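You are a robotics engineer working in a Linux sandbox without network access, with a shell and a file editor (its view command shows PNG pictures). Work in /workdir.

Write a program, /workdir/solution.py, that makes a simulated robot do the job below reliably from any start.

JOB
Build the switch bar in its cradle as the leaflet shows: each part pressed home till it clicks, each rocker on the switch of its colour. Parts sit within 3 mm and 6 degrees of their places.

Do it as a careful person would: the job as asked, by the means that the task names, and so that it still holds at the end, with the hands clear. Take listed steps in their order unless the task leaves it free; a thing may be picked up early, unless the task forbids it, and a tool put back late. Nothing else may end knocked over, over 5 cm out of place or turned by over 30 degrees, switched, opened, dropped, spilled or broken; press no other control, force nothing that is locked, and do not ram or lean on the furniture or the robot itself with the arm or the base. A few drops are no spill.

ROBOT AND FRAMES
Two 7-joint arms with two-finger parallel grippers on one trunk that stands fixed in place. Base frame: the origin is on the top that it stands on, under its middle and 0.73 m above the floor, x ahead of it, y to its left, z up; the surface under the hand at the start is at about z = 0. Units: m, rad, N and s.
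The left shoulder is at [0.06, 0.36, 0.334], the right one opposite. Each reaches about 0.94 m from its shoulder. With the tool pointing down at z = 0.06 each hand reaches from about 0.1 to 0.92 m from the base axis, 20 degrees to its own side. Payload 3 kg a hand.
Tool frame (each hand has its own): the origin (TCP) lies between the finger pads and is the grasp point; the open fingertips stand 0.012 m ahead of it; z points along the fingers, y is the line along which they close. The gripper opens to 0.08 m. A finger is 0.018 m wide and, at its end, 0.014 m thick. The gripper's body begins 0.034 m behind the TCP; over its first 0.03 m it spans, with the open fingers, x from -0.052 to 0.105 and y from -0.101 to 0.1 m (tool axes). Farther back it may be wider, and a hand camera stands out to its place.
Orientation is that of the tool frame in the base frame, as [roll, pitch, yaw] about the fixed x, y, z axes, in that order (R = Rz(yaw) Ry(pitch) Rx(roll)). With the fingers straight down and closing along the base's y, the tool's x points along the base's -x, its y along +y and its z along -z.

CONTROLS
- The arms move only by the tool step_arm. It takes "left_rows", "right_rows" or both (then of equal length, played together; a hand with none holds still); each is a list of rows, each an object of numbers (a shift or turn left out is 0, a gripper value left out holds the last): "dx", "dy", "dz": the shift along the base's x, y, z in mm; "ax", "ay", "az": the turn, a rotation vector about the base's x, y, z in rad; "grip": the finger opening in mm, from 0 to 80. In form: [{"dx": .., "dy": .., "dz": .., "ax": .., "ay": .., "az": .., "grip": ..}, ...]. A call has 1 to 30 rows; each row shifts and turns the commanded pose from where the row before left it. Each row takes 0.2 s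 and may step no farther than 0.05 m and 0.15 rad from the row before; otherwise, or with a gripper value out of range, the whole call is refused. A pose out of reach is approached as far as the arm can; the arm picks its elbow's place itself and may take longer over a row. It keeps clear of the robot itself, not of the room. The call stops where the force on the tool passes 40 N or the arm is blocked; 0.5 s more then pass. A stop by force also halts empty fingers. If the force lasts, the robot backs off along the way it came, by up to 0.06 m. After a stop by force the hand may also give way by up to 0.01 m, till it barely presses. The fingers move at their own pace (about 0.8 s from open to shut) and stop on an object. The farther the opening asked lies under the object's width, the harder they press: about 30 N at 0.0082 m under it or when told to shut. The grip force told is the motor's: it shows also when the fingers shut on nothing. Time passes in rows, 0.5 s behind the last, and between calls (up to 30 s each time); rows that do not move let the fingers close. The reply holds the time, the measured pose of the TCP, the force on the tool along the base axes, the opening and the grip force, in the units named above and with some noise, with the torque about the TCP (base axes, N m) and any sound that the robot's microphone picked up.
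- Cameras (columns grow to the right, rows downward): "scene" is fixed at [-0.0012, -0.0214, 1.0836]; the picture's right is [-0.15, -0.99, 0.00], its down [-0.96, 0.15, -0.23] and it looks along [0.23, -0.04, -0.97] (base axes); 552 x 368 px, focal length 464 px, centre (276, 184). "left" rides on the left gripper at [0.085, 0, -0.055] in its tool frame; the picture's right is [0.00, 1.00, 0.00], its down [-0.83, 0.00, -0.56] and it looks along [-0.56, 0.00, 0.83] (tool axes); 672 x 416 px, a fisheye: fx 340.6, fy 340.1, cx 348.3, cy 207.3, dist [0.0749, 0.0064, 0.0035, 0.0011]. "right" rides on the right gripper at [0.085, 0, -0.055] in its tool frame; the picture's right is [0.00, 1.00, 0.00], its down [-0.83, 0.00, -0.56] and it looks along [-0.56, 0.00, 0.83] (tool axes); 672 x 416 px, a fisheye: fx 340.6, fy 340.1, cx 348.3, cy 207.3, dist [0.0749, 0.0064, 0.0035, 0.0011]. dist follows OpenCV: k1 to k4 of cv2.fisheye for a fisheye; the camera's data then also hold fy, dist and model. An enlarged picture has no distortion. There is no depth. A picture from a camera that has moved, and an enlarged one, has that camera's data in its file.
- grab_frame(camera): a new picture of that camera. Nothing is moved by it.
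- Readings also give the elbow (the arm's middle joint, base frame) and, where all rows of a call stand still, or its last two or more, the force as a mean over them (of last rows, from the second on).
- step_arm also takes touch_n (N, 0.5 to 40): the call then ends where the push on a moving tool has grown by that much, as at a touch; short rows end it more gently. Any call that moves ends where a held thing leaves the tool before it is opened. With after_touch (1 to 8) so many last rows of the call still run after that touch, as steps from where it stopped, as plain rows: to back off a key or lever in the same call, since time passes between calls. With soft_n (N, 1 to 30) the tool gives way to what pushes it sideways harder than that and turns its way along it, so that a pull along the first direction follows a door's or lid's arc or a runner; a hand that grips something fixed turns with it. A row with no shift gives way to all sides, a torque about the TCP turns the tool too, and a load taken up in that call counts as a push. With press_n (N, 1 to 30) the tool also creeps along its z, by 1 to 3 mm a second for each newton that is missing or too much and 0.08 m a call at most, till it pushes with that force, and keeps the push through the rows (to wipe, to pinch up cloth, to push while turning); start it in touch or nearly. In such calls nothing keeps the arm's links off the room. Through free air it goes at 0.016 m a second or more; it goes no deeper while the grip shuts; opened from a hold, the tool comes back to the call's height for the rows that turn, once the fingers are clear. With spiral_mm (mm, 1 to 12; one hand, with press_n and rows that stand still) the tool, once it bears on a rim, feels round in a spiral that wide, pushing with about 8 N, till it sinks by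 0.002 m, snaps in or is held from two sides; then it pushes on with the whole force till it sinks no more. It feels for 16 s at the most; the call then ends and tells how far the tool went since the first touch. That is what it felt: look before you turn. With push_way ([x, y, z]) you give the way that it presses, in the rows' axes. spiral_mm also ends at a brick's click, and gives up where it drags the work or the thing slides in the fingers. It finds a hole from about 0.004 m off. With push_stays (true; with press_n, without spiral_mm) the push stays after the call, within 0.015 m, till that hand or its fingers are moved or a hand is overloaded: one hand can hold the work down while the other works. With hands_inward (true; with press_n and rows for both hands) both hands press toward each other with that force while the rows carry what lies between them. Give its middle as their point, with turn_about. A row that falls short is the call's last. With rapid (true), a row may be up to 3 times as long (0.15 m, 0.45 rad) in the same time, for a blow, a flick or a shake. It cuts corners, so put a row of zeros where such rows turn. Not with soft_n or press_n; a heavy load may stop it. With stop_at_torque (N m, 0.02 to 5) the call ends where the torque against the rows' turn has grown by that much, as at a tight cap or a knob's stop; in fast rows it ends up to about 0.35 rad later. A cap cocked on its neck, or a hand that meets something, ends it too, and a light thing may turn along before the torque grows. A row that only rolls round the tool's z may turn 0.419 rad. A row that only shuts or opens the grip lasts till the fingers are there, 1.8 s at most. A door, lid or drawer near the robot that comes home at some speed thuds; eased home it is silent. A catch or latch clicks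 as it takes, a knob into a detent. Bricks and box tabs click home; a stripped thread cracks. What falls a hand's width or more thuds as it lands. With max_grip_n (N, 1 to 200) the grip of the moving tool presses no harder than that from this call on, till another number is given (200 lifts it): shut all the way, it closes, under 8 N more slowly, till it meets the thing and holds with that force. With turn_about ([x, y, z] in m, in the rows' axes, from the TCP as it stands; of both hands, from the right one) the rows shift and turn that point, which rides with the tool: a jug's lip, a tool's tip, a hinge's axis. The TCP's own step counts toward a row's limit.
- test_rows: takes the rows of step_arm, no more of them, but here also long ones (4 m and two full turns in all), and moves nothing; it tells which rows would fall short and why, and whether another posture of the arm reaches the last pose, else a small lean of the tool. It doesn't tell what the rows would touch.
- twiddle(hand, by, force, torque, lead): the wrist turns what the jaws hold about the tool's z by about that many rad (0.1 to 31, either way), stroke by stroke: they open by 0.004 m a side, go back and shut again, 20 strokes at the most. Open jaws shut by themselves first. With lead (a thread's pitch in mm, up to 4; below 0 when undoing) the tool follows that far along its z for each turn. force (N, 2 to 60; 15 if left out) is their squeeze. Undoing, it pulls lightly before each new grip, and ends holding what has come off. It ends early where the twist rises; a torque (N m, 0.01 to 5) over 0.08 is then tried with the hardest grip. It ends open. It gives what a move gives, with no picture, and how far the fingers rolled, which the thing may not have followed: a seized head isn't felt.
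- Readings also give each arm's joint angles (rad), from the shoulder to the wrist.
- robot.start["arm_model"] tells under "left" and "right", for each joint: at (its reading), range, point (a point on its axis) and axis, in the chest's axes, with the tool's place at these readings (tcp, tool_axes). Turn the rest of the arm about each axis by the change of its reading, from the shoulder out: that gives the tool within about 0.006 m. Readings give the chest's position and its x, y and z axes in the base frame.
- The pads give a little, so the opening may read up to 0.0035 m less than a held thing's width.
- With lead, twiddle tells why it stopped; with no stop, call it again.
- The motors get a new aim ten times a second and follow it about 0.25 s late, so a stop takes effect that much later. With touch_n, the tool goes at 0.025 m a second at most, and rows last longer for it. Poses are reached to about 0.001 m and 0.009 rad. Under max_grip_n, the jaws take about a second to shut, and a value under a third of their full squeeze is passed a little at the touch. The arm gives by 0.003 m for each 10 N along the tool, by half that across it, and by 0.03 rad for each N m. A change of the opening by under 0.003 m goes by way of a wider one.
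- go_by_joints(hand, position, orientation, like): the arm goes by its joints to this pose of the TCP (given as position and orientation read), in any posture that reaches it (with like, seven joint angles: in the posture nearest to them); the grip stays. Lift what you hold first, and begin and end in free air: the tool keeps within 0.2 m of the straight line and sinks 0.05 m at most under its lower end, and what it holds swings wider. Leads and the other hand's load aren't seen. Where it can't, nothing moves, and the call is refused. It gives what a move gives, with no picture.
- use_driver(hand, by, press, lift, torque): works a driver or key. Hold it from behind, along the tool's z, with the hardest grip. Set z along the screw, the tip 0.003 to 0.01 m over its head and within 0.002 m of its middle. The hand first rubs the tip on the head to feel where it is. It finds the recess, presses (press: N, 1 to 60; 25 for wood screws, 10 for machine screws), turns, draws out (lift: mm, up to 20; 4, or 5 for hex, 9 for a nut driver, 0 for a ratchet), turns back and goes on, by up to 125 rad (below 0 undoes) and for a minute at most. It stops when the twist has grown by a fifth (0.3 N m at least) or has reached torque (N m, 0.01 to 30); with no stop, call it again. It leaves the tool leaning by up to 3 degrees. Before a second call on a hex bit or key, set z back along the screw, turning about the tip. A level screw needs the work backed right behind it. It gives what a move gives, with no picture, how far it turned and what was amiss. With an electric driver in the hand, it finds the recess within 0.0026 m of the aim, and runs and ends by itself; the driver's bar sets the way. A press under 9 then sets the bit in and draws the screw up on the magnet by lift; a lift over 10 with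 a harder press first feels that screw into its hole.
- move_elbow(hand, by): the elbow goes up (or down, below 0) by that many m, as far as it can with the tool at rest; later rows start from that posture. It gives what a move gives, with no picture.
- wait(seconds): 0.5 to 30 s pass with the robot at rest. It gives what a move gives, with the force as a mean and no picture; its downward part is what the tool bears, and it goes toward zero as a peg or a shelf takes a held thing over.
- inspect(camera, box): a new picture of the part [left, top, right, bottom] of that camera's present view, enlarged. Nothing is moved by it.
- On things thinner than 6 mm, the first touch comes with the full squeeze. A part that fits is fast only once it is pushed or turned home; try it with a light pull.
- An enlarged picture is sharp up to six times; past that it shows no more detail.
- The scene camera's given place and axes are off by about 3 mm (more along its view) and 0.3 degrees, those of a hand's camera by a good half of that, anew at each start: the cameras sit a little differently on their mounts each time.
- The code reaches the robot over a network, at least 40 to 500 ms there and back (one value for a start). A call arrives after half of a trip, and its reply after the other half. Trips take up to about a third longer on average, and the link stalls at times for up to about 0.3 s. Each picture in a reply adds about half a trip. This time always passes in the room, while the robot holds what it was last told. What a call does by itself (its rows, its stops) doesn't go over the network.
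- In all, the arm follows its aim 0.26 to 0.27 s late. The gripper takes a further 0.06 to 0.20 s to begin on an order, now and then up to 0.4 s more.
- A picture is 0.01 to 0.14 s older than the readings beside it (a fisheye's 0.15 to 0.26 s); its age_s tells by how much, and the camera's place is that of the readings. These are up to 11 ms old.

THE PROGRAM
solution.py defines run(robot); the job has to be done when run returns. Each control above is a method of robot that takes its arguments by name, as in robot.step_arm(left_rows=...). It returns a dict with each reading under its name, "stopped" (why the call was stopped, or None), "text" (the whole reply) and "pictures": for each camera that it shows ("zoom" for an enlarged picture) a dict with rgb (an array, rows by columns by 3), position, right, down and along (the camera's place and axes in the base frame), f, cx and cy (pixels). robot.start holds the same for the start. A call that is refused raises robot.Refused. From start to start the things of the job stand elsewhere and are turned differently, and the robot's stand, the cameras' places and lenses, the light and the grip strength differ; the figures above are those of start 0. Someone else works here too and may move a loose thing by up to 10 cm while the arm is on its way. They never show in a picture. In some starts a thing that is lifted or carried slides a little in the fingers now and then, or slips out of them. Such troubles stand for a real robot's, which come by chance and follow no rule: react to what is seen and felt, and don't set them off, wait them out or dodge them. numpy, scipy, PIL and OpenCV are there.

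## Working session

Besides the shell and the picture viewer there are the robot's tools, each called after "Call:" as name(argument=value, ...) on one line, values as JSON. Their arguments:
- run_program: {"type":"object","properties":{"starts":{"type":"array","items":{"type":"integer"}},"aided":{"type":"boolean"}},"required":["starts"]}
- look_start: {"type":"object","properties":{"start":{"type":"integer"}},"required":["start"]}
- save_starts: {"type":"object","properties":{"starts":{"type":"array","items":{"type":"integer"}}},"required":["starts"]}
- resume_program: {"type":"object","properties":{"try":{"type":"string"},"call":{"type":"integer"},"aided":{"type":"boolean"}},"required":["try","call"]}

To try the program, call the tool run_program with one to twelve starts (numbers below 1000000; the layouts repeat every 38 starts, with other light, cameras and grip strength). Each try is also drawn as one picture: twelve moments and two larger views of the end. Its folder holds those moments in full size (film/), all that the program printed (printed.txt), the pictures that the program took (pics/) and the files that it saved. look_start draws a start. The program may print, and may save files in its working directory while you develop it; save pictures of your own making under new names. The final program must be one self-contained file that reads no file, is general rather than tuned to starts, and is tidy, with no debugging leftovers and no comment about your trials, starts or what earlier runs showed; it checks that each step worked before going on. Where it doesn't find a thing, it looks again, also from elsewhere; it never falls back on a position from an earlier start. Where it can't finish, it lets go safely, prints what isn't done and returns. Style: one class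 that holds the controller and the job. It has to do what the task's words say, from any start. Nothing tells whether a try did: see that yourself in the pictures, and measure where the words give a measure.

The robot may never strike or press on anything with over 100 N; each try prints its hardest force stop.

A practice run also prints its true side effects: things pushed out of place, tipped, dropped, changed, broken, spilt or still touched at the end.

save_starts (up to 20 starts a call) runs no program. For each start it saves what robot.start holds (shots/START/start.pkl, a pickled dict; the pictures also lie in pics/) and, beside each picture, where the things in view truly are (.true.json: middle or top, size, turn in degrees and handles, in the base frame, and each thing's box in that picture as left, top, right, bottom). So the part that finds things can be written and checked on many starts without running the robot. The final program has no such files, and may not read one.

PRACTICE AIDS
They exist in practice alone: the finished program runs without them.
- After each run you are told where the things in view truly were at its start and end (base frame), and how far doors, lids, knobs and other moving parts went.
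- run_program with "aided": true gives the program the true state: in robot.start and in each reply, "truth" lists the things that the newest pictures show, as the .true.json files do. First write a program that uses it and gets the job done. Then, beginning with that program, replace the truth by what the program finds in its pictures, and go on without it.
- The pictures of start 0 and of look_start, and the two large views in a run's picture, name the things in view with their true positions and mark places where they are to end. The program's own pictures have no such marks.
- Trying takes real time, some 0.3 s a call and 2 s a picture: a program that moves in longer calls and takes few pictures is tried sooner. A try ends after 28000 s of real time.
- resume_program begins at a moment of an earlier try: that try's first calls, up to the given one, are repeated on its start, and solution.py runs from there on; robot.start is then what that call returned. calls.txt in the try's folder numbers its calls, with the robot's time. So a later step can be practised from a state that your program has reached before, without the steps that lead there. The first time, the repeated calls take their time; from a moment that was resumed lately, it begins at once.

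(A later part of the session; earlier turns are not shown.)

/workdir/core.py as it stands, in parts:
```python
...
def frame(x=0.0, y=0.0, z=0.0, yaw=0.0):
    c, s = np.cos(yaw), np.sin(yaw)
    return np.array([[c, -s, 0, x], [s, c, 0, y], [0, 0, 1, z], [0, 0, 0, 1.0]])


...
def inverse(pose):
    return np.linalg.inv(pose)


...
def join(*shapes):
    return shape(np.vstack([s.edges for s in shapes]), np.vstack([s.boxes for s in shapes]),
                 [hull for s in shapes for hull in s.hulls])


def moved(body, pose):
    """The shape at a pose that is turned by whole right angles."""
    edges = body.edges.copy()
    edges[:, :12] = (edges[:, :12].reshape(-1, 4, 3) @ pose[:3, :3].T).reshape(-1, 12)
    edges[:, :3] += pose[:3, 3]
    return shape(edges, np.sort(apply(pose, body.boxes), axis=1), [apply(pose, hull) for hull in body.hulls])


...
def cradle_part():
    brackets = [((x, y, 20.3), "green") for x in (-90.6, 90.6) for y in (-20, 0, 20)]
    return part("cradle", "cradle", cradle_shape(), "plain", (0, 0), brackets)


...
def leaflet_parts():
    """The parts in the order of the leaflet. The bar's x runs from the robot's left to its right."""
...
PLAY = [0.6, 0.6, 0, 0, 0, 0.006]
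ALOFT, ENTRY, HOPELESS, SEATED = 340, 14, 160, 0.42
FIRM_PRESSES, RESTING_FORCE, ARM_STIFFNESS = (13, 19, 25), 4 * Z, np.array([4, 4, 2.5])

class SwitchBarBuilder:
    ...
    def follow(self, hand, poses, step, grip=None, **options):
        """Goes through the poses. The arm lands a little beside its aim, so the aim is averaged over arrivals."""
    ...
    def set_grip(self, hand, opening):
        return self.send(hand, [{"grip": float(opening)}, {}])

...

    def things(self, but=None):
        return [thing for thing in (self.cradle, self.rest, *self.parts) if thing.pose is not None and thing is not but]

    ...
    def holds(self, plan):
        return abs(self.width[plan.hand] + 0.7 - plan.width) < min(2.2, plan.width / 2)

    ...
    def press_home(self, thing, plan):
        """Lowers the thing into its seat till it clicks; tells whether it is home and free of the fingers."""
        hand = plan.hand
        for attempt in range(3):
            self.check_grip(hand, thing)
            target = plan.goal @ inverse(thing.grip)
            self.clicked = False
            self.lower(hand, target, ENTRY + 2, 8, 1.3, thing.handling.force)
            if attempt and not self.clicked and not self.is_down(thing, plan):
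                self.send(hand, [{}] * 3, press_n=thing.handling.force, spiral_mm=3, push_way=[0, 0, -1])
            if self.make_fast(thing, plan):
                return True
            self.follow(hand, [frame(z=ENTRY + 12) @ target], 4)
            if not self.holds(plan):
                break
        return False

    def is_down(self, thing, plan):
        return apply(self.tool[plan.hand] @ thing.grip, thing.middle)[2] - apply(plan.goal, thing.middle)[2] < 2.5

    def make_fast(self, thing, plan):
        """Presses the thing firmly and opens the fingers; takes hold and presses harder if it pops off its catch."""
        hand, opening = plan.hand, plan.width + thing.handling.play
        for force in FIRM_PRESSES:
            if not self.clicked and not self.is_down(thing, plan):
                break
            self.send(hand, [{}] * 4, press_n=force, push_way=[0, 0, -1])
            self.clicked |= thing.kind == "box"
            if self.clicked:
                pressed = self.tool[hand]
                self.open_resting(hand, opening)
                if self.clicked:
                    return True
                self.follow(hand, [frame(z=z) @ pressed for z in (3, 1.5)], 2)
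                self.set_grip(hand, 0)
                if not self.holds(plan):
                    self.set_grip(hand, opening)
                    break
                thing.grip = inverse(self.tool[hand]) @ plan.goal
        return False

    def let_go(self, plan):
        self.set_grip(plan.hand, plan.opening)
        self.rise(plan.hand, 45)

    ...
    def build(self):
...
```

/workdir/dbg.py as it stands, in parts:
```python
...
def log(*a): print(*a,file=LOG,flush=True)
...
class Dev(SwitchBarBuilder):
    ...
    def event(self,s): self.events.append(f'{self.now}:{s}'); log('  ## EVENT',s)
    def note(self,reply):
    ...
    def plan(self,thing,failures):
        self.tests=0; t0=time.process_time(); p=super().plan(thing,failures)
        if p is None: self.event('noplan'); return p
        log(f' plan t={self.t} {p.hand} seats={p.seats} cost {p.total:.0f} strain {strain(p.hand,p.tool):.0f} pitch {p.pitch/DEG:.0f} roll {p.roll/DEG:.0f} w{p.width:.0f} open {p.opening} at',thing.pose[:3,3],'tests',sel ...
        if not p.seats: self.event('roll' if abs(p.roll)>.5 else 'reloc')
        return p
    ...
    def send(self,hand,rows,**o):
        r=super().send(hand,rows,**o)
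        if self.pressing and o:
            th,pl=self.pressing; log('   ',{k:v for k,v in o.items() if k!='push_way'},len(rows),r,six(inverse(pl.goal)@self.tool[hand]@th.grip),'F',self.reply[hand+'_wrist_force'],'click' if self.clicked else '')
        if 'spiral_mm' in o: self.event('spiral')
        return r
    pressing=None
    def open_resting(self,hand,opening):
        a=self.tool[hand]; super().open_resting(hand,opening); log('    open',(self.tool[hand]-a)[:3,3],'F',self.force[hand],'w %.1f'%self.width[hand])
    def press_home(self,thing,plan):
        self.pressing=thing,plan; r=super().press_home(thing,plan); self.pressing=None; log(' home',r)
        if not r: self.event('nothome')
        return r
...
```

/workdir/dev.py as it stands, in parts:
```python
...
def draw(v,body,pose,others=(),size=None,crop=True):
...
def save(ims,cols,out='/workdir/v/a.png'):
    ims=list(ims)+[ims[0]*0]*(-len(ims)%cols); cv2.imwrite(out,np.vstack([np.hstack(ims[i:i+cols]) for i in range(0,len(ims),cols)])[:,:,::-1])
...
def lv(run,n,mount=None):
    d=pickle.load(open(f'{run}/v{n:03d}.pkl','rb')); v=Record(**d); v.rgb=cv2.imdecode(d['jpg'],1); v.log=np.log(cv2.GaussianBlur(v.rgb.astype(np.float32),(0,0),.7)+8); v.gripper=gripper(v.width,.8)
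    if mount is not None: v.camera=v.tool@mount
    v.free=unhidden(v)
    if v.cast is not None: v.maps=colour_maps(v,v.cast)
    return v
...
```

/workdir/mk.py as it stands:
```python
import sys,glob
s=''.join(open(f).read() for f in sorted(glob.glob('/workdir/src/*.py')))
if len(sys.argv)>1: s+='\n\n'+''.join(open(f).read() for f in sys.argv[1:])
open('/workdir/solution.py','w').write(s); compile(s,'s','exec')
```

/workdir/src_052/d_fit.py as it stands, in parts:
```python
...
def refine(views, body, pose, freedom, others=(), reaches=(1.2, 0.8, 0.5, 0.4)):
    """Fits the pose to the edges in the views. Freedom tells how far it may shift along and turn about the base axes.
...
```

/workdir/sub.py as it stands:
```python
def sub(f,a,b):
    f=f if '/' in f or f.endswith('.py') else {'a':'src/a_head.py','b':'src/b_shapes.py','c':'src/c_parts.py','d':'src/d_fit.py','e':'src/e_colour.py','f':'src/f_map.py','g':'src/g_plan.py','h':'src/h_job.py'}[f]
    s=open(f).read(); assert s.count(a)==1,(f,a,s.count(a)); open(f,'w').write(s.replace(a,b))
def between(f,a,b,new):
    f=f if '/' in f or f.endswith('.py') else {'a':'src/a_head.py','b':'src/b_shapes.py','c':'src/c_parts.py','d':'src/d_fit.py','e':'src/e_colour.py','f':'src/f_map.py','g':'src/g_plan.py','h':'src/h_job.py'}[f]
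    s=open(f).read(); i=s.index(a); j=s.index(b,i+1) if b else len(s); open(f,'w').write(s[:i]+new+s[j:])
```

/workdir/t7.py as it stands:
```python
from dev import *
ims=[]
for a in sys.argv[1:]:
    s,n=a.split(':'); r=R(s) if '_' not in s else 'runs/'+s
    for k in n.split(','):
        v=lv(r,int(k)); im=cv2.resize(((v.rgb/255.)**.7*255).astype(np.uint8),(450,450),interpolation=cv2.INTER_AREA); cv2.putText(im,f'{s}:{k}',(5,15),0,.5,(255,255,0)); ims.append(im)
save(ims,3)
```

```bash
cd /workdir; f(){ sed -n "/== $2/,/== $3/p" runs/$1/log.txt | cut -c1-230 | awk '/^   test/{n++; next} {if(n) print "   (" n " tests)"; n=0; print}' | grep -v "^left_[wojef]\|^right_[wojef]\|^chest\|^time_s"; }; f 054_start102 "blue switch" "first outlet"; f 054_start102 "blue rocker" "knob" | head -40; f 054_start100 "face plate" lens
```

```text
== blue switch t 355.9
   elbow 608 -> 634 (640) 2s [-0.356, -0.644, -0.323, 2.574, -0.201, 1.189, 0.152]
 plan t=366.6 left seats=False cost 16 strain 0 pitch 0 roll 0 w22 open 34 at [500.3 303.7   0. ] tests 1 cpu 1
  ## EVENT reloc
 hover v40 True [ 0.2 -0.4  0.   0.   0.   0.3]
 take True w 21.2 [ 0.7  0.2  0.2  0.2  0.2 -0.2]
 plan t=392.5 left seats=True cost 0 strain 0 pitch 8 roll 0 w36 open 48 at [439.4 270.3   0. ] tests 0 cpu 0
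 hover v41 True [ 0.1 -0.7 -0.   0.   0.  -0.2]
 take True w 35.6 [ 0.2  0.2 -0.  -0.   0.2 -0.1]
 grip v42 [-1.2  0.  -0.1  0.  -0.2  0. ] bias [ 1.1 -0.  -0.7 -0.   0.2 -0. ] agree 0.89
 slid v43 [-1.6  0.   6.2  0.3  1.9 -0. ] w 34.9
  ## EVENT slid6
    {'touch_n': 5} 4 True [ 0.5  0.1 15.6  0.1  0.1 -0.1] F [-0.5, -0.6, 1.2] 
   ! 422.9 ['heard: snap']
    {'touch_n': 16} 20 False [ 0.9  0.1 -0.7 -0.   0.3  0.1] F [0.1, 0.9, 1.5] click
    {'press_n': 13} 4 True [ 0.9 -0.  -0.8  0.1  0.1  0.1] F [0.3, -0.5, 11.0] click
    open [-0.1  0.6 -1. ] F [-0.4, -0.6, 0.0] w 45.9
 home True
 bar v44 [0.5, -0.11, -0.51] 0.85
== dimmer t 431.0
 plan t=431.0 left seats=True cost 0 strain 0 pitch 0 roll 0 w36 open 48 at [ 377.9 -150.8    0. ] tests 0 cpu 0
 hover v45 True [ 0.5 -0.4  0.   0.   0.   0.3]
 take True w 35.3 [-0.7 -0.2  0.3 -0.1  0.2 -0. ]
 grip v46 [ 0.9  0.1 -0.3  0.1 -0.2  0. ] bias [-0.2 -0.   0.1 -0.1  0.7 -0. ] agree 0.86
 slid v47 [ 0.3 -0.   2.4  0.  -3.  -0. ] w 35.3
  ## EVENT slid2
    {'touch_n': 5} 5 True [ 0.4 -0.4 16.1  0.1 -0.1 -0.2] F [-0.2, -0.2, -0.1] 
   ! 454.8 ['heard: snap']
    {'touch_n': 16} 20 False [-0.6 -0.3  0.7  0.1 -0.1 -0.2] F [-0.3, 0.7, 1.1] click
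    {'press_n': 13} 4 True [-0.8 -0.4  0.6  0.1 -0.1 -0. ] F [-2.4, 4.6, 11.1] click
    open [-0.4  1.8 -2.1] F [-0.5, 0.7, -0.5] w 46.3
 home True
 bar v48 [0.8, 0.09, -0.39] 0.94
== first outlet t 462.9
== blue rocker t 658.6
 plan t=658.6 left seats=True cost 0 strain 0 pitch 8 roll 0 w28 open 40 at [ 408.1 -212.3    0. ] tests 0 cpu 0
 hover v69 True [ 1.2 -0.4  0.   0.   0.  -0.4]
 take True w 27.5 [ 0.1 -0.3  0.3  0.2  0.1 -0.2]
 grip v70 [-0.5 -0.  -0.3 -0.2 -0.1 -0. ] bias [ 0.6 -0.  -0.3 -0.1 -0.8  0. ] agree 0.94
 slid v71 [  1.7   0.    3.3   0.  -14.1  -0. ] w 27.6
  ## EVENT slid3
    {'touch_n': 5} 18 True [ 0.6  0.1 16.1  0.1  0.2  0.1] F [0.2, 0.8, 0.1] 
    {'touch_n': 7} 20 False [1.1 0.1 1.4 0.1 0.  0.1] F [-0.1, -0.1, 1.4] 
    {'press_n': 13} 4 True [ 2.   0.2  0.7  0.1 -0.1  0.2] F [-0.1, 2.0, 12.9] 
    {'press_n': 19} 4 True [ 2.3  0.8 -0.1  0.1 -0.2  0.2] F [-1.0, 3.8, 18.6] 
    {'press_n': 25} 4 True [ 2.3  0.9 -1.7  0.1 -0.   0.2] F [-2.0, 6.1, 24.9] 
   ! 695.2 ['heard: snap']
 slid v72 [ 0.6  0.  -0.5  0.1 -8.8  0. ] w 27.6
  ## EVENT slid-0
    {'touch_n': 5} 12 True [-0.3 -0.6 11.9 -0.2 -0.4 -0.1] F [-0.5, -0.4, -1.4] 
    {'touch_n': 7} 20 False [-0.   0.   6.2 -0.2 -0.5 -0. ] F [-0.4, -0.3, 1.0] 
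   ! 709.1 ['the left tool went since the first touch: [0.0002, -0.0052, -0.0064]', 'stopped in row 3 (left hand): it sank and bears again, or is held from two sides; the commanded pose is now the measured one']
    {'press_n': 7, 'spiral_mm': 3} 3 False [ 5.4  0.1 -0.2 -0.6 -0.3  0.4] F [-0.8, 0.5, 0.1] 
  ## EVENT spiral
    {'press_n': 13} 4 True [ 5.7  0.3 -0.4 -0.6  0.   0.4] F [-2.1, 2.9, 14.2] 
    {'press_n': 19} 4 True [ 5.8  0.6 -0.4 -0.6  0.1  0.4] F [-2.9, 5.1, 19.0] 
    {'press_n': 25} 4 True [ 5.9  0.6 -0.5 -0.6  0.   0.4] F [-3.4, 4.3, 25.5] 
 slid v73 [ 2.4 -0.  -1.2 -0.1 -2.9  0. ] w 27.2
  ## EVENT slid-1
    {'touch_n': 5} 5 True [-0.9 -0.5 11.6 -0.  -0.2 -0. ] F [0.3, -0.6, -2.8] 
    {'touch_n': 7} 20 False [-0.3  0.3 10.1 -0.  -0.2 -0. ] F [1.0, -1.1, -2.4] 
   ! 725.6 ['the left tool went since the first touch: [0.0, -0.0029, -0.0066]', 'stopped in row 3 (left hand): it sank and bears again, or is held from two sides; the commanded pose is now the measured one']
    {'press_n': 7, 'spiral_mm': 3} 3 False [ 3.4  0.3  3.2 -0.2 -2.1  0.5] F [0.6, 0.8, -2.6] 
  ## EVENT spiral
 home False
  ## EVENT nothome
   elbow 619 -> 632 (639) 1s [-0.353, -0.648, -0.328, 2.569, -0.208, 1.199, 0.157]
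   elbow 505 -> 524 (528) 1s [1.538, 0.716, -0.532, 1.758, 0.236, 0.771, 1.47]
 examine v78 [ 415.8 -198.     9.7] 0.11 [ 408.7 -199.2   46.3] tilt 180
  ## EVENT tilt180
   elbow 566 -> 635 (641) 2s [-0.387, -0.627, -0.297, 2.571, -0.185, 1.185, 0.145]
   elbow 486 -> 501 (507) 1s [1.566, 0.806, -0.546, 1.614, 0.284, 0.845, 1.492]
 examine v84 [ 403.9 -236.7    5.5] 0.14 [ 410.9 -218.3   43.6] tilt 180
  ## EVENT tilt180
== face plate t 499.1
 plan t=499.1 right seats=True cost 3 strain 0 pitch 0 roll 0 w58 open 80 at [ 484.6 -106.1   10. ] tests 0 cpu 0
 hover v56 True [ 0.4 -0.5  0.   0.   0.  -0.1]
 take True w 57.5 [-0.7 -0.8  1.3 -0.1  0.1 -0. ]
 grip v57 [ 0.1 -1.3 -1.   0.1 -0.1  0.2] bias [ 0.2 -0.1 -0.5  0.4  0.1 -0. ] agree 0.85
 slid v58 [ 0. -0.  0.  0.  0.  0.] w 57.5
    {'touch_n': 5} 6 True [ 0.3 -0.4 16.6 -0.  -0.1  0.1] F [-0.1, 0.2, -0.6] 
   ! 522.8 ['heard: pop']
  ## EVENT POP
    {'touch_n': 16} 20 False [ 0.2  0.   1.  -0.  -0.1  0.1] F [-0.4, -0.2, 3.0] 
   ! 524.2 ['heard: snap, snap']
    {'press_n': 13} 4 True [ 0.2  0.1 -0.4  0.1 -0.2  0.2] F [-1.1, -0.4, 11.3] click
    open [ 0.2 -1.7 -1.6] F [0.7, -0.5, 0.3] w 67.4
 home True
 bar v59 [0.49, 0.9, 0.2] 0.76
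== lens t 530.8
```

```bash
cd /workdir; grep -ho "heard: [a-z, ]*" runs/0[3-5]*/log.txt | sort | uniq -c; for f in runs/0[3-5]*/log.txt; do awk -v f=$f '/^==/{if(n!=1 && name!="" && name!~/back box/) print f,name,n,s; name=$0; n=0; s=""} /^   ! .*heard/{t=$0; k=gsub(/snap/,"",t); p=gsub(/pop/,"",t); n+=k-p; if(k+p) s=s" "$2":"k"s"p"p"} END{if(n!=1 && name!~/back box/ && name!="") print f,name,n,s,"END"}' $f; done | grep -v " 0  *END" | head -40
```

```text
     11 heard: pop
    895 heard: snap
      1 heard: snap, snap
runs/031_start12/log.txt == face plate t 533.5 0  560.4:1s0p 562.7:0s1p
runs/031_start13/log.txt == face plate t 449.4 0  489.9:1s0p 492.0:0s1p
runs/031_start36/log.txt == pilot t 230.8 0 
runs/031_start36/log.txt == dimmer t 344.7 0 
runs/031_start9/log.txt == blue rocker t 665.7 0 
runs/032_start14/log.txt == blue rocker t 709.1 0 
runs/032_start36/log.txt == pilot t 244.9 0 
runs/032_start36/log.txt == dimmer t 355.5 0 
runs/032_start36/log.txt == lens t 571.6 0 
runs/032_start4/log.txt == blue rocker t 727.6 0  752.4:1s0p 754.0:0s1p
runs/034_start23/log.txt == face plate t 468.7 0  507.5:1s0p 511.1:0s1p
runs/034_start24/log.txt == face plate t 486.2 0  510.4:1s0p 512.5:0s1p
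runs/034_start36/log.txt == face plate t 806.4 0  831.2:1s0p 835.0:0s1p
runs/052_start87/log.txt == red rocker t 598.8 0  653.2:1s0p 658.0:0s1p END
```

```bash
cd /workdir; cat > e8.py <<'EOF'
def run(robot):
    out=[]
    for k,(dx,dz) in enumerate([(0,0),(0,-20),(0,4),(0,-4),(0,20),(-100,-100),(0,-20),(0,4),(0,16)]):
        robot.step_arm(right_rows=[dict(dx=dx/5,dz=dz/5)]*5+[{}])
        a=[robot.wait(seconds=s)['right_wrist_force'][2] for s in (.5,.5,.5,1,1,1,2,2)]
        b=[robot.step_arm(right_rows=[{}]*5)['right_wrist_force'][2] for s in range(3)]
        print(dx,dz,a,b)
    print(robot.wait(seconds=1)['text'])
EOF
cp solution.py sol_dev.py; python mk.py e8.py
```

```text
(no output)
```

Call:
run_program(starts=[0,1], aided=true)

```text
start 0: the program ran to its end; ended at 190 s after 109 calls; force stops 0; side effects: none; picture: runs/055_start0/film.png
truly, at the start (base frame, m): grey back box middle [0.393, 0.032, 0.013], turned -80.0 degrees; red terminal strip middle [0.37, -0.211, 0.008], turned -70.0 degrees; blue terminal strip middle [0.191, -0.174, 0.008], turned 65.0 degrees; black grid middle [0.487, 0.084, 0.015], turned -90.0 degrees; black pilot module middle [0.224, -0.02, 0.014], turned 85.0 degrees; red switch module middle [0.254, 0.177, 0.013], turned 136.0 degrees; blue switch module middle [0.182, -0.078, 0.013], turned 119.0 degrees; grey dimmer module middle [0.214, 0.031, 0.014], turned 85.0 degrees; white outlet module middle [0.282, 0.128, 0.011], turned -100.0 degrees; white outlet module middle [0.369, 0.183, 0.011], turned -178.0 degrees; white face plate middle [0.488, -0.136, 0.015], turned -90.0 degrees; orange lens middle [0.438, -0.274, 0.007], turned 105.0 degrees; red rocker middle [0.189, -0.254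, 0.006], turned 51.0 degrees; blue rocker middle [0.4, -0.293, 0.006], turned 4.0 degrees; cream dimmer knob middle [0.246, -0.413, 0.008], turned 60.0 degrees; switch bar leaflet middle [0.636, -0.06, 0.133], turned -90.0 degrees
truly, at the end (base frame, m): grey back box middle [0.393, 0.032, 0.013], turned -80.0 degrees; red terminal strip middle [0.37, -0.211, 0.008], turned -70.0 degrees; blue terminal strip middle [0.191, -0.174, 0.008], turned 65.0 degrees; black grid middle [0.487, 0.084, 0.015], turned -90.0 degrees; black pilot module middle [0.224, -0.02, 0.014], turned 85.0 degrees; red switch module middle [0.254, 0.177, 0.013], turned 136.0 degrees; blue switch module middle [0.182, -0.078, 0.013], turned 119.0 degrees; grey dimmer module middle [0.214, 0.031, 0.014], turned 85.0 degrees; white outlet module middle [0.282, 0.128, 0.011], turned -100.0 degrees; white outlet module middle [0.369, 0.183, 0.011], turned -178.0 degrees; white face plate middle [0.488, -0.136, 0.015], turned -90.0 degrees; orange lens middle [0.438, -0.274, 0.007], turned 105.0 degrees; red rocker middle [0.189, -0.254, 0.006], turned 51.0 degrees; blue rocker middle [0.4, -0.293, 0.006], turned 4.0 degrees; cream dimmer knob middle [0.246, -0.413, 0.008], turned 60.0 degrees; frame rest middle [0.488, -0.026, 0.005], turned -90.0 degrees
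0 0 [-0.6, -0.1, -0.3, 0.0, 0.5, -0.4, 0.1, 0.4] [0.2, -0.1, 0.3]
0 -20 [-0.7, -0.7, -0.1, -0.1, -0.3, 0.1, 0.9, -0.3] [0.7, -0.3, 1.0]
0 4 [-0.2, 0.1, -0.8, 0.7, 0.0, 0.0, -0.6, 0.3] [-0.4, 0.0, 0.3]
0 -4 [0.8, -0.1, -1.1, 0.2, -0.7, 0.2, 1.1, 0.5] [-0.2, 0.2, -0.2]
0 20 [0.9, 1.0, 0.5, -0.6, 0.3, -0.2, -0.7, 0.0] [1.1, 0.5, -0.3]
-100 -100 [0.0, -0.4, 0.7, 0.6, -0.1, -0.1, 0.9, -0.7] [0.6, 0.3, 0.0]
0 -20 [-0.1, 0.8, 0.2, 0.1, 0.6, -0.5, -0.8, 0.7] [-0.5, -0.7, -0.6]
0 4 [0.2, 0.0, -0.4, -1.1, -0.7, -0.4, 0.0, -0.5] [0.4, -0.1, -0.3]
0 16 [-0.4, -0.4, -0.4, 0.7, 0.6, -0.5, 0.3, 0.3] [0.6, -0.7, 1.0]
time_s: 190.2
left_position: [0.5641, 0.2388, 0.3476]
left_orientation: [3.142, 0.0, -3.142]
left_wrist_force: [0.6, 0.1, -0.4]
left_mean force: [0.28, -0.13, 0.01]
left_wrist_torque: [-0.04, -0.01, 0.0]
left_width: 0.0797
left_finger_force: 0.1
left_joint angles: [0.147, -0.099, 0.087, 2.143, 0.009, 1.096, 0.229]
left_elbow: [0.1078, 0.3466, 0.6537]
right_position: [0.4045, -0.1969, 0.2043]
right_orientation: [3.141, 0.0, 3.142]
right_wrist_force: [-0.4, 0.5, 0.4]
right_mean force: [-0.03, -0.04, -0.13]
right_wrist_torque: [0.0, -0.01, 0.02]
right_width: 0.0801
right_finger_force: 0.1
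right_joint angles: [0.291, -0.291, 0.162, 2.756, 0.075, 0.674, 0.387]
right_elbow: [0.0447, -0.3524, 0.6605]
chest position: [-0.0002, 0.0, 0.3341]
chest axes: [[1.0, 0.0, 0.0], [0.0, 1.0, 0.0], [0.0, 0.0, 1.0]]

start 1: the program ran to its end; ended at 203 s after 109 calls; force stops 0; side effects: none; picture: runs/055_start1/film.png
truly, at the start (base frame, m): grey back box middle [0.403, -0.006, 0.013], turned -93.0 degrees; red terminal strip middle [0.346, -0.298, 0.008], turned -111.0 degrees; blue terminal strip middle [0.174, -0.267, 0.008], turned 111.0 degrees; black grid middle [0.49, 0.1, 0.015], turned -90.0 degrees; black pilot module middle [0.294, 0.16, 0.014], turned -24.0 degrees; red switch module middle [0.354, 0.23, 0.013], turned 160.0 degrees; blue switch module middle [0.12, 0.195, 0.013], turned -86.0 degrees; grey dimmer module middle [0.203, 0.117, 0.014], turned 115.0 degrees; white outlet module middle [0.428, 0.202, 0.011], turned 88.0 degrees; white outlet module middle [0.377, 0.15, 0.011], turned 123.0 degrees; white face plate middle [0.49, -0.12, 0.015], turned -90.0 degrees; orange lens middle [0.196, -0.16, 0.007], turned -84.0 degrees; red rocker middle [0.367, -0.221, 0.006], turned 169.0 degrees; blue rocker middle [0.121, -0.02, 0.006], turned 90.0 degrees; cream dimmer knob middle [0.196, 0.061, 0.008], turned 82.0 degrees; switch bar leaflet middle [0.645, -0.023, 0.133], turned -91.0 degrees
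truly, at the end (base frame, m): grey back box middle [0.403, -0.006, 0.013], turned -93.0 degrees; red terminal strip middle [0.346, -0.298, 0.008], turned -111.0 degrees; blue terminal strip middle [0.174, -0.267, 0.008], turned 111.0 degrees; black grid middle [0.49, 0.1, 0.015], turned -90.0 degrees; black pilot module middle [0.294, 0.16, 0.014], turned -24.0 degrees; red switch module middle [0.354, 0.23, 0.013], turned 160.0 degrees; blue switch module middle [0.12, 0.195, 0.013], turned -86.0 degrees; grey dimmer module middle [0.203, 0.117, 0.014], turned 115.0 degrees; white outlet module middle [0.428, 0.202, 0.011], turned 88.0 degrees; white outlet module middle [0.377, 0.15, 0.011], turned 123.0 degrees; white face plate middle [0.49, -0.12, 0.015], turned -90.0 degrees; orange lens middle [0.196, -0.16, 0.007], turned -84.0 degrees; red rocker middle [0.367, -0.221, 0.006], turned 169.0 degrees; blue rocker middle [0.121, -0.02, 0.006], turned 90.0 degrees; cream dimmer knob middle [0.196, 0.061, 0.008], turned 82.0 degrees; frame rest middle [0.49, -0.01, 0.005], turned -90.0 degrees
0 0 [1.1, 0.2, -0.2, -0.7, -0.4, 0.5, -0.2, -0.8] [-0.7, -0.2, 0.2]
0 -20 [-0.6, 0.4, -0.2, -0.3, 0.7, 0.5, -0.6, 0.6] [-0.9, -0.4, -0.3]
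0 4 [-0.6, -0.4, 0.4, -1.0, 0.0, 0.4, -0.5, -0.1] [0.2, -0.3, -0.6]
0 -4 [-0.1, 0.2, 0.0, 0.3, -0.1, -0.3, 0.3, -0.6] [0.3, 0.2, 0.6]
0 20 [-0.2, -0.4, -0.6, -0.3, 0.2, -0.2, -1.4, -0.4] [0.3, 1.0, 0.0]
-100 -100 [-0.4, -0.2, 0.8, -0.4, -0.1, 0.3, -0.4, 0.6] [0.7, -0.3, -0.1]
0 -20 [0.1, -0.3, 0.0, -0.8, -1.1, -0.7, 0.4, -1.2] [0.0, 0.4, -0.6]
0 4 [-0.8, 0.8, -0.2, 0.2, 0.2, 0.6, 0.6, -0.4] [0.4, -0.7, -0.2]
0 16 [0.8, -0.2, -0.7, -0.6, -0.6, 0.6, 0.2, 0.5] [0.2, -0.2, 0.1]
time_s: 202.7
left_position: [0.5061, 0.2488, 0.3325]
left_orientation: [3.141, 0.0, 3.141]
left_wrist_force: [0.4, -0.3, -0.7]
left_mean force: [0.06, -0.11, -0.01]
left_wrist_torque: [0.01, 0.0, 0.02]
left_width: 0.08
left_finger_force: 0.0
left_joint angles: [0.133, -0.264, 0.106, 2.356, 0.031, 1.047, 0.22]
left_elbow: [0.056, 0.3528, 0.6603]
right_position: [0.448, -0.1424, 0.1443]
right_orientation: [-3.141, 0.0, -3.14]
right_wrist_force: [-0.6, 0.4, -0.5]
right_mean force: [0.21, 0.1, 0.26]
right_wrist_torque: [0.01, 0.02, 0.02]
right_width: 0.0799
right_finger_force: 0.0
right_joint angles: [0.7, 0.047, -0.185, 2.585, 0.017, 0.511, 0.497]
right_elbow: [0.1426, -0.3094, 0.6467]
chest position: [-0.0001, -0.0, 0.334]
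chest axes: [[1.0, 0.0, 0.0], [0.0, 1.0, 0.0], [0.0, 0.0, 1.0]]
```

```bash
cd /workdir; grep -n "heard\|bar v" runs/054_start102/log.txt | tail -22 | cut -c1-100; python t7.py 054_start102:43,44,68,71,72,73
```

```text
59: bar v27 [-0.09, -0.27, 0.11] 0.94
67:   ! 278.2 ['heard: snap']
72: bar v31 [0.35, 0.31, -0.04] 0.79
80:   ! 310.5 ['heard: snap']
85: bar v35 [0.16, 0.16, 0.01] 0.89
93:   ! 347.8 ['heard: snap']
98: bar v39 [0.77, 0.04, -0.37] 0.91
112:   ! 422.9 ['heard: snap']
117: bar v44 [0.5, -0.11, -0.51] 0.85
126:   ! 454.8 ['heard: snap']
131: bar v48 [0.8, 0.09, -0.39] 0.94
139:   ! 499.1 ['heard: snap']
144: bar v52 [0.38, 0.43, -0.27] 0.93
152:   ! 534.0 ['heard: snap']
157: bar v56 [0.33, 0.71, -0.15] 0.96
165:   ! 566.4 ['heard: snap']
170: bar v60 [0.3, 0.63, -0.16] 0.81
179:   ! 616.9 ['heard: snap']
184: bar v64 [-0.1, 0.4, -0.06] 0.85
193:   ! 650.4 ['heard: snap']
198: bar v68 [0.54, -0.32, -0.23] 0.93
211:   ! 695.2 ['heard: snap']
```

View /workdir/v/a.png

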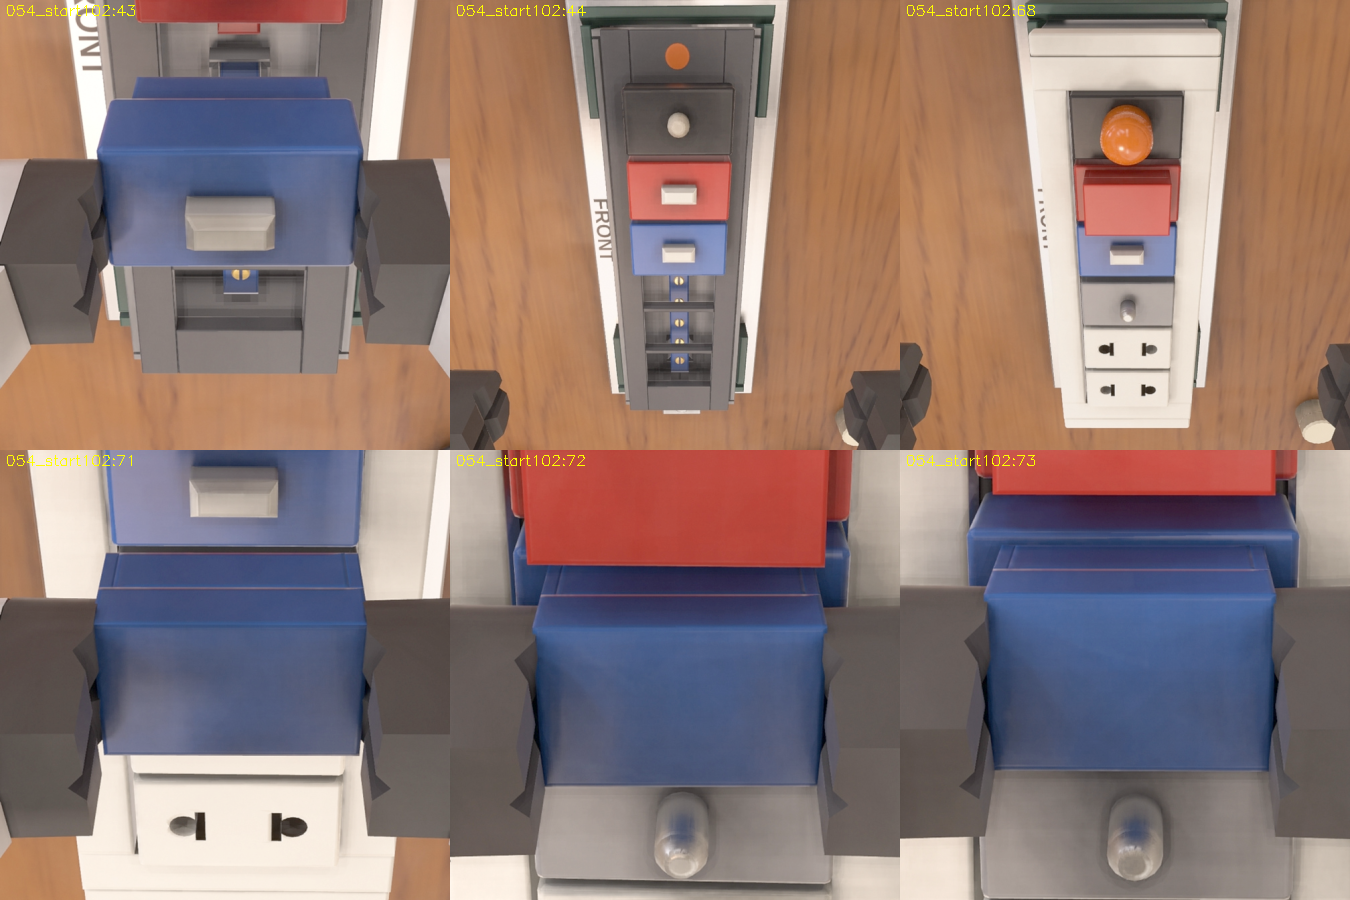

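```bash
cd /workdir; cat > ed.py <<'EOF'
from sub import *
between('h','''    def open_resting(''','''    def things(''','''    def press(self, hand, force):
        """Pushes down, then eases off till the hand only rests on the thing: a catch gives way to a slight pull.
        Gives the tool's pose under the push."""
        self.send(hand, [{}] * 4, press_n=force, push_way=[0, 0, -1])
        pressed, ease = self.tool[hand], (self.force[hand] - RESTING_FORCE) / ARM_STIFFNESS
        self.nudge(hand, [dict(zip(("dx", "dy", "dz"), ease.tolist())), {}, {}])
        return pressed

    def nudge(self, hand, rows):
        self.send(hand, rows)
        self.aim[hand], self.arrivals[hand] = self.tool[hand], 1

''')
between('h','''    def make_fast(''','''    def let_go(''','''    def has_caught(self, hand):
        """Lifts the held thing a little. Tells whether it clicks as it is relieved, or brings the bar along."""
        self.nudge(hand, [{"dz": 1.5}] * 3 + [{}])
        weight = -self.note(self.robot.wait(seconds=1.5))[hand + "_mean force"][2]
        self.clicked |= weight > BAR_WEIGHT
        return self.clicked

    def make_fast(self, thing, plan):
        """Presses the thing ever harder till it clicks and stays on its catch as the fingers open."""
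        hand, opening = plan.hand, plan.width + thing.handling.play
        for force in FIRM_PRESSES:
            pressed = self.press(hand, force)
            self.clicked |= thing.kind == "box"
            if not self.clicked and self.has_caught(hand):
                pressed = self.press(hand, force)
            if self.clicked:
                self.nudge(hand, [{"dz": -0.1}, {"grip": float(opening)}, {}])
                if self.clicked:
                    return True
                self.follow(hand, [frame(z=z) @ pressed for z in (3, 1.5)], 2)
                self.set_grip(hand, 0)
                if not self.holds(plan):
                    self.set_grip(hand, opening)
                    break
                thing.grip = inverse(self.tool[hand]) @ plan.goal
        return False

''')
sub('h','''            if self.make_fast(thing, plan):
''','''            if (self.clicked or self.is_down(thing, plan)) and self.make_fast(thing, plan):
''')
sub('h','''FIRM_PRESSES, RESTING_FORCE, ARM_STIFFNESS = (13, 19, 25), 4 * Z, np.array([4, 4, 2.5])''','''FIRM_PRESSES, RESTING_FORCE, ARM_STIFFNESS, BAR_WEIGHT = (13, 19, 25), 4 * Z, np.array([4, 4, 2.5]), 0.7''')
between('dbg.py','''    def open_resting(''','''    def press_home(''','''    def nudge(self,hand,rows):
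        a=self.tool[hand]; super().nudge(hand,rows); log('    open' if any('grip' in r for r in rows) else '    nudge',(self.tool[hand]-a)[:3,3],'F',self.force[hand],'w %.1f'%self.width[hand])
    def has_caught(self,hand):
        r=super().has_caught(hand); log('    pull',r,self.reply[hand+'_mean force']); self.event('caught' if r else 'pull'); return r
''')
EOF
python ed.py; cat > e7.py <<'EOF'
class Dev2(Dev):
    faked=None
    def press(self,hand,force):
        r=super().press(hand,force)
        if self.faked is not self.thing and self.clicked: self.faked=self.thing; self.clicked=False; log('   fake silence')
        return r
    def has_caught(self,hand):
        super().has_caught(hand); self.clicked=True; return True
    def take(self,plan,shift):
        r=super().take(plan,shift); return r
    def check_grip(self,hand,thing):
        super().check_grip(hand,thing); log('    own',self.robot.wait(seconds=1.5)[hand+'_mean force'])
def run(robot):
    j=Dev2(robot)
    try: j.build()
    finally: print(' '.join(j.events)[:600])
EOF
python mk.py dbg.py e7.py; awk 'length>120' src/*.py
```

```text
(no output)
```

Call:
run_program(starts=[110,111], aided=true)

```text
start 110: the program ran to its end; ended at 725 s after 425 calls; force stops 0; side effects: none; picture: runs/056_start110/film.png
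truly, at the start (base frame, m): grey back box middle [0.402, -0.015, 0.013], turned -91.0 degrees; red terminal strip middle [0.183, -0.118, 0.008], turned 96.0 degrees; blue terminal strip middle [0.375, -0.253, 0.008], turned -103.0 degrees; black grid middle [0.49, 0.1, 0.015], turned -90.0 degrees; black pilot module middle [0.277, 0.171, 0.014], turned 91.0 degrees; red switch module middle [0.112, 0.094, 0.013], turned 81.0 degrees; blue switch module middle [0.358, 0.175, 0.013], turned -55.0 degrees; grey dimmer module middle [0.211, 0.056, 0.014], turned -138.0 degrees; white outlet module middle [0.389, 0.225, 0.011], turned -85.0 degrees; white outlet module middle [0.342, -0.186, 0.011], turned -131.0 degrees; white face plate middle [0.49, -0.12, 0.015], turned -90.0 degrees; orange lens middle [0.407, -0.32, 0.007], turned 25.0 degrees; red rocker middle [0.172, -0.218, 0.006], turned -82.0 degrees; blue rocker middle [0.177, -0.011, 0.006], turned 18.0 degrees; cream dimmer knob middle [0.265, -0.271, 0.008], turned -64.0 degrees; switch bar leaflet middle [0.636, -0.021, 0.133], turned -90.0 degrees
truly, at the end (base frame, m): grey back box middle [0.294, -0.009, 0.021], turned -90.0 degrees; black grid middle [0.294, -0.009, 0.034], turned -90.0 degrees; black pilot module middle [0.295, 0.051, 0.043], turned 90.0 degrees; red switch module middle [0.295, 0.027, 0.042], turned 90.0 degrees; blue switch module middle [0.295, 0.003, 0.042], turned -90.0 degrees; grey dimmer module middle [0.295, -0.021, 0.043], turned 90.0 degrees; white outlet module middle [0.295, -0.069, 0.04], turned -90.0 degrees; white outlet module middle [0.295, -0.045, 0.04], turned 90.0 degrees; white face plate middle [0.294, -0.009, 0.043], turned -90.0 degrees; orange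 lens middle [0.295, 0.051, 0.057], turned -169.0 degrees; red rocker middle [0.295, 0.027, 0.056], turned -90.0 degrees; blue rocker middle [0.295, 0.003, 0.056], turned 90.0 degrees; cream dimmer knob middle [0.295, -0.021, 0.058], turned -19.0 degrees; yellow bulb middle [0.435, 0.61, 0.041], turned -90.0 degrees; wooden lamp base middle [0.305, 0.57, 0.017], turned -90.0 degrees; nightlight middle [0.267, -0.63, 0.01], turned -93.0 degrees
The switch bar is built.
red strip:caught blue strip:caught grid:caught pilot:caught red switch:caught blue switch:caught dimmer:caught first outlet:caught second outlet:caught face plate:caught lens:caught red rocker:caught blue rocker:caught knob:caught

start 111: the program ran to its end; ended at 961 s after 458 calls; force stops 0; side effects: none; picture: runs/056_start111/film.png
truly, at the start (base frame, m): grey back box middle [0.39, -0.099, 0.013], turned -100.0 degrees; red terminal strip middle [0.303, -0.225, 0.008], turned -140.0 degrees; blue terminal strip middle [0.205, -0.053, 0.008], turned 175.0 degrees; black grid middle [0.483, 0.077, 0.015], turned -90.0 degrees; black pilot module middle [0.168, 0.279, 0.014], turned 67.0 degrees; red switch module middle [0.38, 0.146, 0.013], turned 156.0 degrees; blue switch module middle [0.152, -0.01, 0.013], turned -176.0 degrees; grey dimmer module middle [0.268, 0.221, 0.014], turned 88.0 degrees; white outlet module middle [0.235, 0.058, 0.011], turned 143.0 degrees; white outlet module middle [0.22, 0.138, 0.011], turned 66.0 degrees; white face plate middle [0.481, -0.143, 0.015], turned -90.0 degrees; orange lens middle [0.358, -0.275, 0.007], turned 103.0 degrees; red rocker middle [0.353, -0.33, 0.006], turned 62.0 degrees; blue rocker middle [0.2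, -0.173, 0.006], turned -7.0 degrees; cream dimmer knob middle [0.202, -0.11, 0.008], turned -161.0 degrees; switch bar leaflet middle [0.636, -0.01, 0.133], turned -90.0 degrees
truly, at the end (base frame, m): grey back box middle [0.295, -0.009, 0.021], turned -90.0 degrees; black grid middle [0.295, -0.009, 0.034], turned -90.0 degrees; black pilot module middle [0.295, 0.051, 0.043], turned -90.0 degrees; red switch module middle [0.294, 0.027, 0.042], turned 90.0 degrees; blue switch module middle [0.295, 0.003, 0.042], turned 90.0 degrees; grey dimmer module middle [0.295, -0.021, 0.043], turned 90.0 degrees; white outlet module middle [0.295, -0.045, 0.04], turned -90.0 degrees; white outlet module middle [0.295, -0.069, 0.04], turned 90.0 degrees; white face plate middle [0.295, -0.009, 0.043], turned -90.0 degrees; orange lens middle [0.295, 0.051, 0.057], turned -17.0 degrees; red rocker middle [0.294, 0.027, 0.056], turned -90.0 degrees; blue rocker middle [0.295, 0.003, 0.056], turned 90.0 degrees; cream dimmer knob middle [0.295, -0.021, 0.058], turned -56.0 degrees; yellow bulb middle [0.435, 0.61, 0.041], turned -90.0 degrees; wooden lamp base middle [0.305, 0.57, 0.017], turned -90.0 degrees; nightlight middle [0.268, -0.629, 0.01], turned -93.0 degrees
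The switch bar is built.
red strip:caught blue strip:caught grid:caught pilot:reloc pilot:caught pilot:seat0.50 red switch:caught blue switch:caught dimmer:caught first outlet:reloc first outlet:miss first outlet:reloc first outlet:caught second outlet:caught face plate:caught lens:caught red rocker:caught blue rocker:caught knob:caught
```

```bash
cd /workdir; for s in 110 111; do grep "^==\|own\|pull" runs/056_start$s/log.txt | awk '/^==/{printf "\n%s %s:",$2,$3} /own/{printf " own %s",$NF} /pull/{printf " pull %s %s",$2,$NF}'; echo; done; sed -n '/== red rocker/,/== blue rocker/p' runs/056_start110/log.txt | cut -c1-150
```

```text
back box: own -0.69]
red strip: own -0.27] pull True -2.93]
blue strip: own -0.28] pull True -2.37]
grid t: own -0.19] pull True -1.47]
pilot t: own 0.12] pull True -1.53]
red switch: own -0.09] pull True -1.58]
blue switch: own -0.28] pull True -1.9]
dimmer t: own -0.07] pull True -2.76]
first outlet: own -0.2] pull True -3.2]
second outlet: own -0.41] pull True -2.06]
face plate: own -0.23] pull True -2.74]
lens t: own -0.14] pull True -1.08]
red rocker: own -0.04] pull True -2.53]
blue rocker: own -0.04] pull True -3.6]
knob t: own -0.11] pull True -3.18]

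back box: own -0.73]
red strip: own -0.33] pull True -0.84]
blue strip: own -0.3] pull True -2.15]
grid t: own -0.18] pull True -3.01]
pilot t: own -0.13] pull True -1.45]
red switch: own -0.18] pull True -2.6]
blue switch: own -0.06] pull True -2.45]
dimmer t: own -0.2] pull True -3.66]
first outlet: own -0.24] pull True -3.22]
second outlet: own 0.04] pull True -2.48]
face plate: own -0.28] pull True -2.96]
lens t: own 0.12] pull True -1.68]
red rocker: own -0.05] pull True -2.56]
blue rocker: own 0.05] pull True -3.23]
knob t: own -0.13] pull True -3.54]
== red rocker t 588.5
   elbow 620 -> 634 (640) 1s [-0.37, -0.635, -0.311, 2.569, -0.197, 1.19, 0.155]
 plan t=597.9 left seats=True cost 5 strain 3 pitch -16 roll 0 w28 open 40 at [ 172.  -218.6    0. ] tests 1 cpu 0
 hover v63 True [ 0.  -0.2  0.   0.   0.  -0.3]
 take True w 27.2 [-0.7  1.1 -0.3  0.   0.2  0.3]
 grip v64 [ 0.8 -0.2  0.3  0.  -0.2 -0. ] bias [ 0.3  0.  -0.4  0.   1.   0. ] agree 0.94
 slid v65 [ 0.3 -0.  -0.2  0.  -0.3  0. ] w 27.2
    own [-0.01, -0.02, -0.04]
    {'touch_n': 5} 4 True [-0.3 -0.5 16.   0.2 -0.1  0.2] F [-0.2, 0.4, 0.4] 
   ! 628.0 ['heard: snap']
    {'touch_n': 7} 20 False [ 0.2 -0.1  0.5  0.2 -0.1  0. ] F [-0.7, 0.5, -0.5] click
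    {'press_n': 13} 4 True [ 0.1 -0.4  0.3  0.  -0.1  0.1] F [-0.9, 3.4, 10.3] click
    nudge [0.  0.1 0.2] F [-0.1, 0.5, 0.3] w 27.2
   fake silence
    nudge [-0.4  0.4  3.7] F [-0.5, -1.4, -2.5] w 27.2
    pull True [0.09, -0.38, -2.53]
  ## EVENT caught
    {'press_n': 13} 4 True [ 0.6 -0.3  0.1  0.1 -0.1  0.1] F [-0.9, 3.8, 11.1] click
    nudge [-0.5  0.1  0.3] F [2.1, -0.5, -1.1] w 27.2
    open [-0.2  0.2 -1.1] F [0.5, 0.4, -0.4] w 38.3
 home True
 bar v66 [0.79, -0.68, -0.21] 0.85
== blue rocker t 641.7
```

```bash
cd /workdir; python - <<'EOF'
import glob,re,collections,numpy as np
A=collections.defaultdict(list); low=[]
for f in sorted(glob.glob('runs/0[3-5]*/log.txt')):
    if int(f[5:8])<34: continue
    name=None; seq=[]
    def flush():
        if seq:
            A[name].append(seq[0])
            if seq[0]<.5: low.append((f[5:-8],name,list(seq)))
    for l in open(f):
        if l.startswith('=='): flush(); name=' '.join(l.split()[1:-2]); seq=[]
        elif l.startswith(' bar v'):
            try: seq.append(float(l.split()[-1]))
            except: pass
    flush()
for k,v in A.items(): print(k,len(v),np.percentile(v,[0,5,50]).round(2))
for x in low: print(x)
EOF
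```

```text
back box 51 [0.48 0.66 0.82]
red strip 50 [0.57 0.81 0.9 ]
blue strip 50 [0.84 0.88 0.92]
grid 50 [0.41 0.7  0.78]
pilot 50 [0.5  0.81 0.88]
red switch 50 [0.69 0.81 0.88]
blue switch 50 [0.66 0.82 0.88]
dimmer 50 [0.6  0.73 0.85]
first outlet 50 [0.54 0.76 0.87]
second outlet 50 [0.7  0.81 0.92]
face plate 50 [0.47 0.58 0.76]
lens 50 [0.78 0.8  0.88]
red rocker 49 [0.75 0.83 0.89]
blue rocker 48 [0.4  0.75 0.87]
knob 48 [0.71 0.81 0.9 ]
('054_start104', 'grid', [0.41, 0.8])
('054_start104', 'blue rocker', [0.4, 0.89])
('054_start98', 'face plate', [0.47])
('054_start99', 'back box', [0.48])
```

```bash
cd /workdir; for r in 054_start104 054_start98 054_start99 056_start111 054_start101; do grep -H -B1 -A3 "bar v.* 0\.[45][0-9]$" runs/$r/log.txt | grep "bar v" | cut -c1-100; done
```

```text
runs/054_start104/log.txt: bar v30 [-0.85, 0.45, -0.07] 0.41
runs/054_start104/log.txt- bar v31 [0.58, -0.54, -0.27] 0.80
runs/054_start104/log.txt: bar v74 [0.18, 0.39, 0.22] 0.40
runs/054_start104/log.txt- bar v75 [0.49, 0.94, 0.0] 0.89
runs/054_start98/log.txt: bar v60 [0.21, 0.53, -0.27] 0.47
runs/054_start99/log.txt: bar v19 [-0.53, 0.47, 0.05] 0.48
runs/056_start111/log.txt: bar v35 [0.01, -1.23, 0.11] 0.50
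runs/054_start101/log.txt: bar v53 [1.76, 0.55, -0.67] 0.54
runs/054_start101/log.txt: bar v61 [1.72, 0.84, -0.77] 0.58
```

```bash
cd /workdir; cat > t31.py <<'EOF'
from dev import *
ims=[]
for a in sys.argv[1:]:
    s,n=a.split(':'); v=lv('runs/'+s,int(n)); P=leaflet_parts(); by={p.name:p for p in P}; t=by[v.now]
    built=[by[q[0]] for q in v.parts if q[3] or q[0]==v.now]; body=join(*[moved(o.body,o.seat) for o in built]); c=cradle_part()
    bar,ag=refine([v],body,v.bar,PLAY,[(c.body,v.cradle)])
    known=[(o.body,bar@o.seat) for o in built if o is not t]+[(c.body,v.cradle)]
    p,a2=refine([v],t.body,bar@t.seat,PLAY,known)
    print(a,v.now,(inverse(v.cradle)@v.bar)[:2,3],(inverse(v.cradle)@bar)[:2,3],'%.2f %.2f'%(ag,a2),(inverse(bar@t.seat)@p)[:2,3])
    ims.append(draw(v,body,bar,size=560,crop=False))
save(ims,3)
EOF
python t31.py 054_start104:30,  2>/dev/null; python t31.py 054_start104:30 054_start104:74 054_start98:60 054_start99:19 056_start111:35 054_start101:53; sed -n '/^def refine/,/^def /p' src/d_fit.py
```

```text
054_start104:30 grid [-0.85  0.45] [-0.33  0.71] 0.47 0.42 [ 0.05 -0.07]
054_start104:74 blue rocker [0.18 0.39] [-0.03  0.48] 0.64 0.45 [ 0.3  -0.11]
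054_start98:60 face plate [-0.01 -0.37] [0.22 0.53] 0.59 0.52 [0.29 0.2 ]
054_start99:19 back box [0. 0.] [-0.53  0.47] 0.48 0.48 [0.   0.11]
056_start111:35 pilot [-0.81 -0.69] [ 0.01 -1.23] 0.54 0.48 [-0.03  0.09]
054_start101:53 first outlet [1.14 0.13] [1.64 0.55] 0.61 0.54 [-0.11  0.3 ]
def refine(views, body, pose, freedom, others=(), reaches=(1.2, 0.8, 0.5, 0.4)):
    """Fits the pose to the edges in the views. Freedom tells how far it may shift along and turn about the base axes.

    Gives the pose and how well the edges agree with it, from 0 to 1.
    """
    spread, state = np.array(freedom, float), np.zeros(6)
    free, middle = np.flatnonzero(spread), apply(pose, body.edges[:, :3].mean(0))

    def place(values):
        return frame(*values[:3]) @ turn(values[3:], middle) @ pose

    def errors(values):
        return np.concatenate([misfit(view, place(values), pairs) for view, pairs in paired])

    for reach in reaches:
        paired = [(view, nearest_edges(view, body, place(state), reach, others)) for view in views]
        paired = [(view, pairs) for view, pairs in paired if pairs]
        if not paired:
            return pose, 0.0
        weight = np.concatenate([pairs.weight for _, pairs in paired])
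        merit = np.concatenate([pairs.merit for _, pairs in paired])
        error = errors(state)
        slope = np.stack([errors(state + np.eye(6)[i] * spread[i] / 100) - error for i in free], 1) * 100
        change = np.zeros(len(free))
        for _ in range(6):
            trust = weight * merit ** 2 / (1 + ((error + slope @ change) / (0.35 * reach)) ** 2) / 0.3 ** 2
            change = -np.linalg.solve(slope.T * trust @ slope + np.eye(len(free)),
                                      slope.T * trust @ error + state[free] / spread[free])
        state[free] += change * spread[free]
    agreement = (weight * ramp(merit, 0.1, 0.4) * np.exp(-0.5 * (errors(state) / 0.35) ** 2)).sum() / weight.sum()
    return place(state), agreement


def from_camera(view, camera):
```

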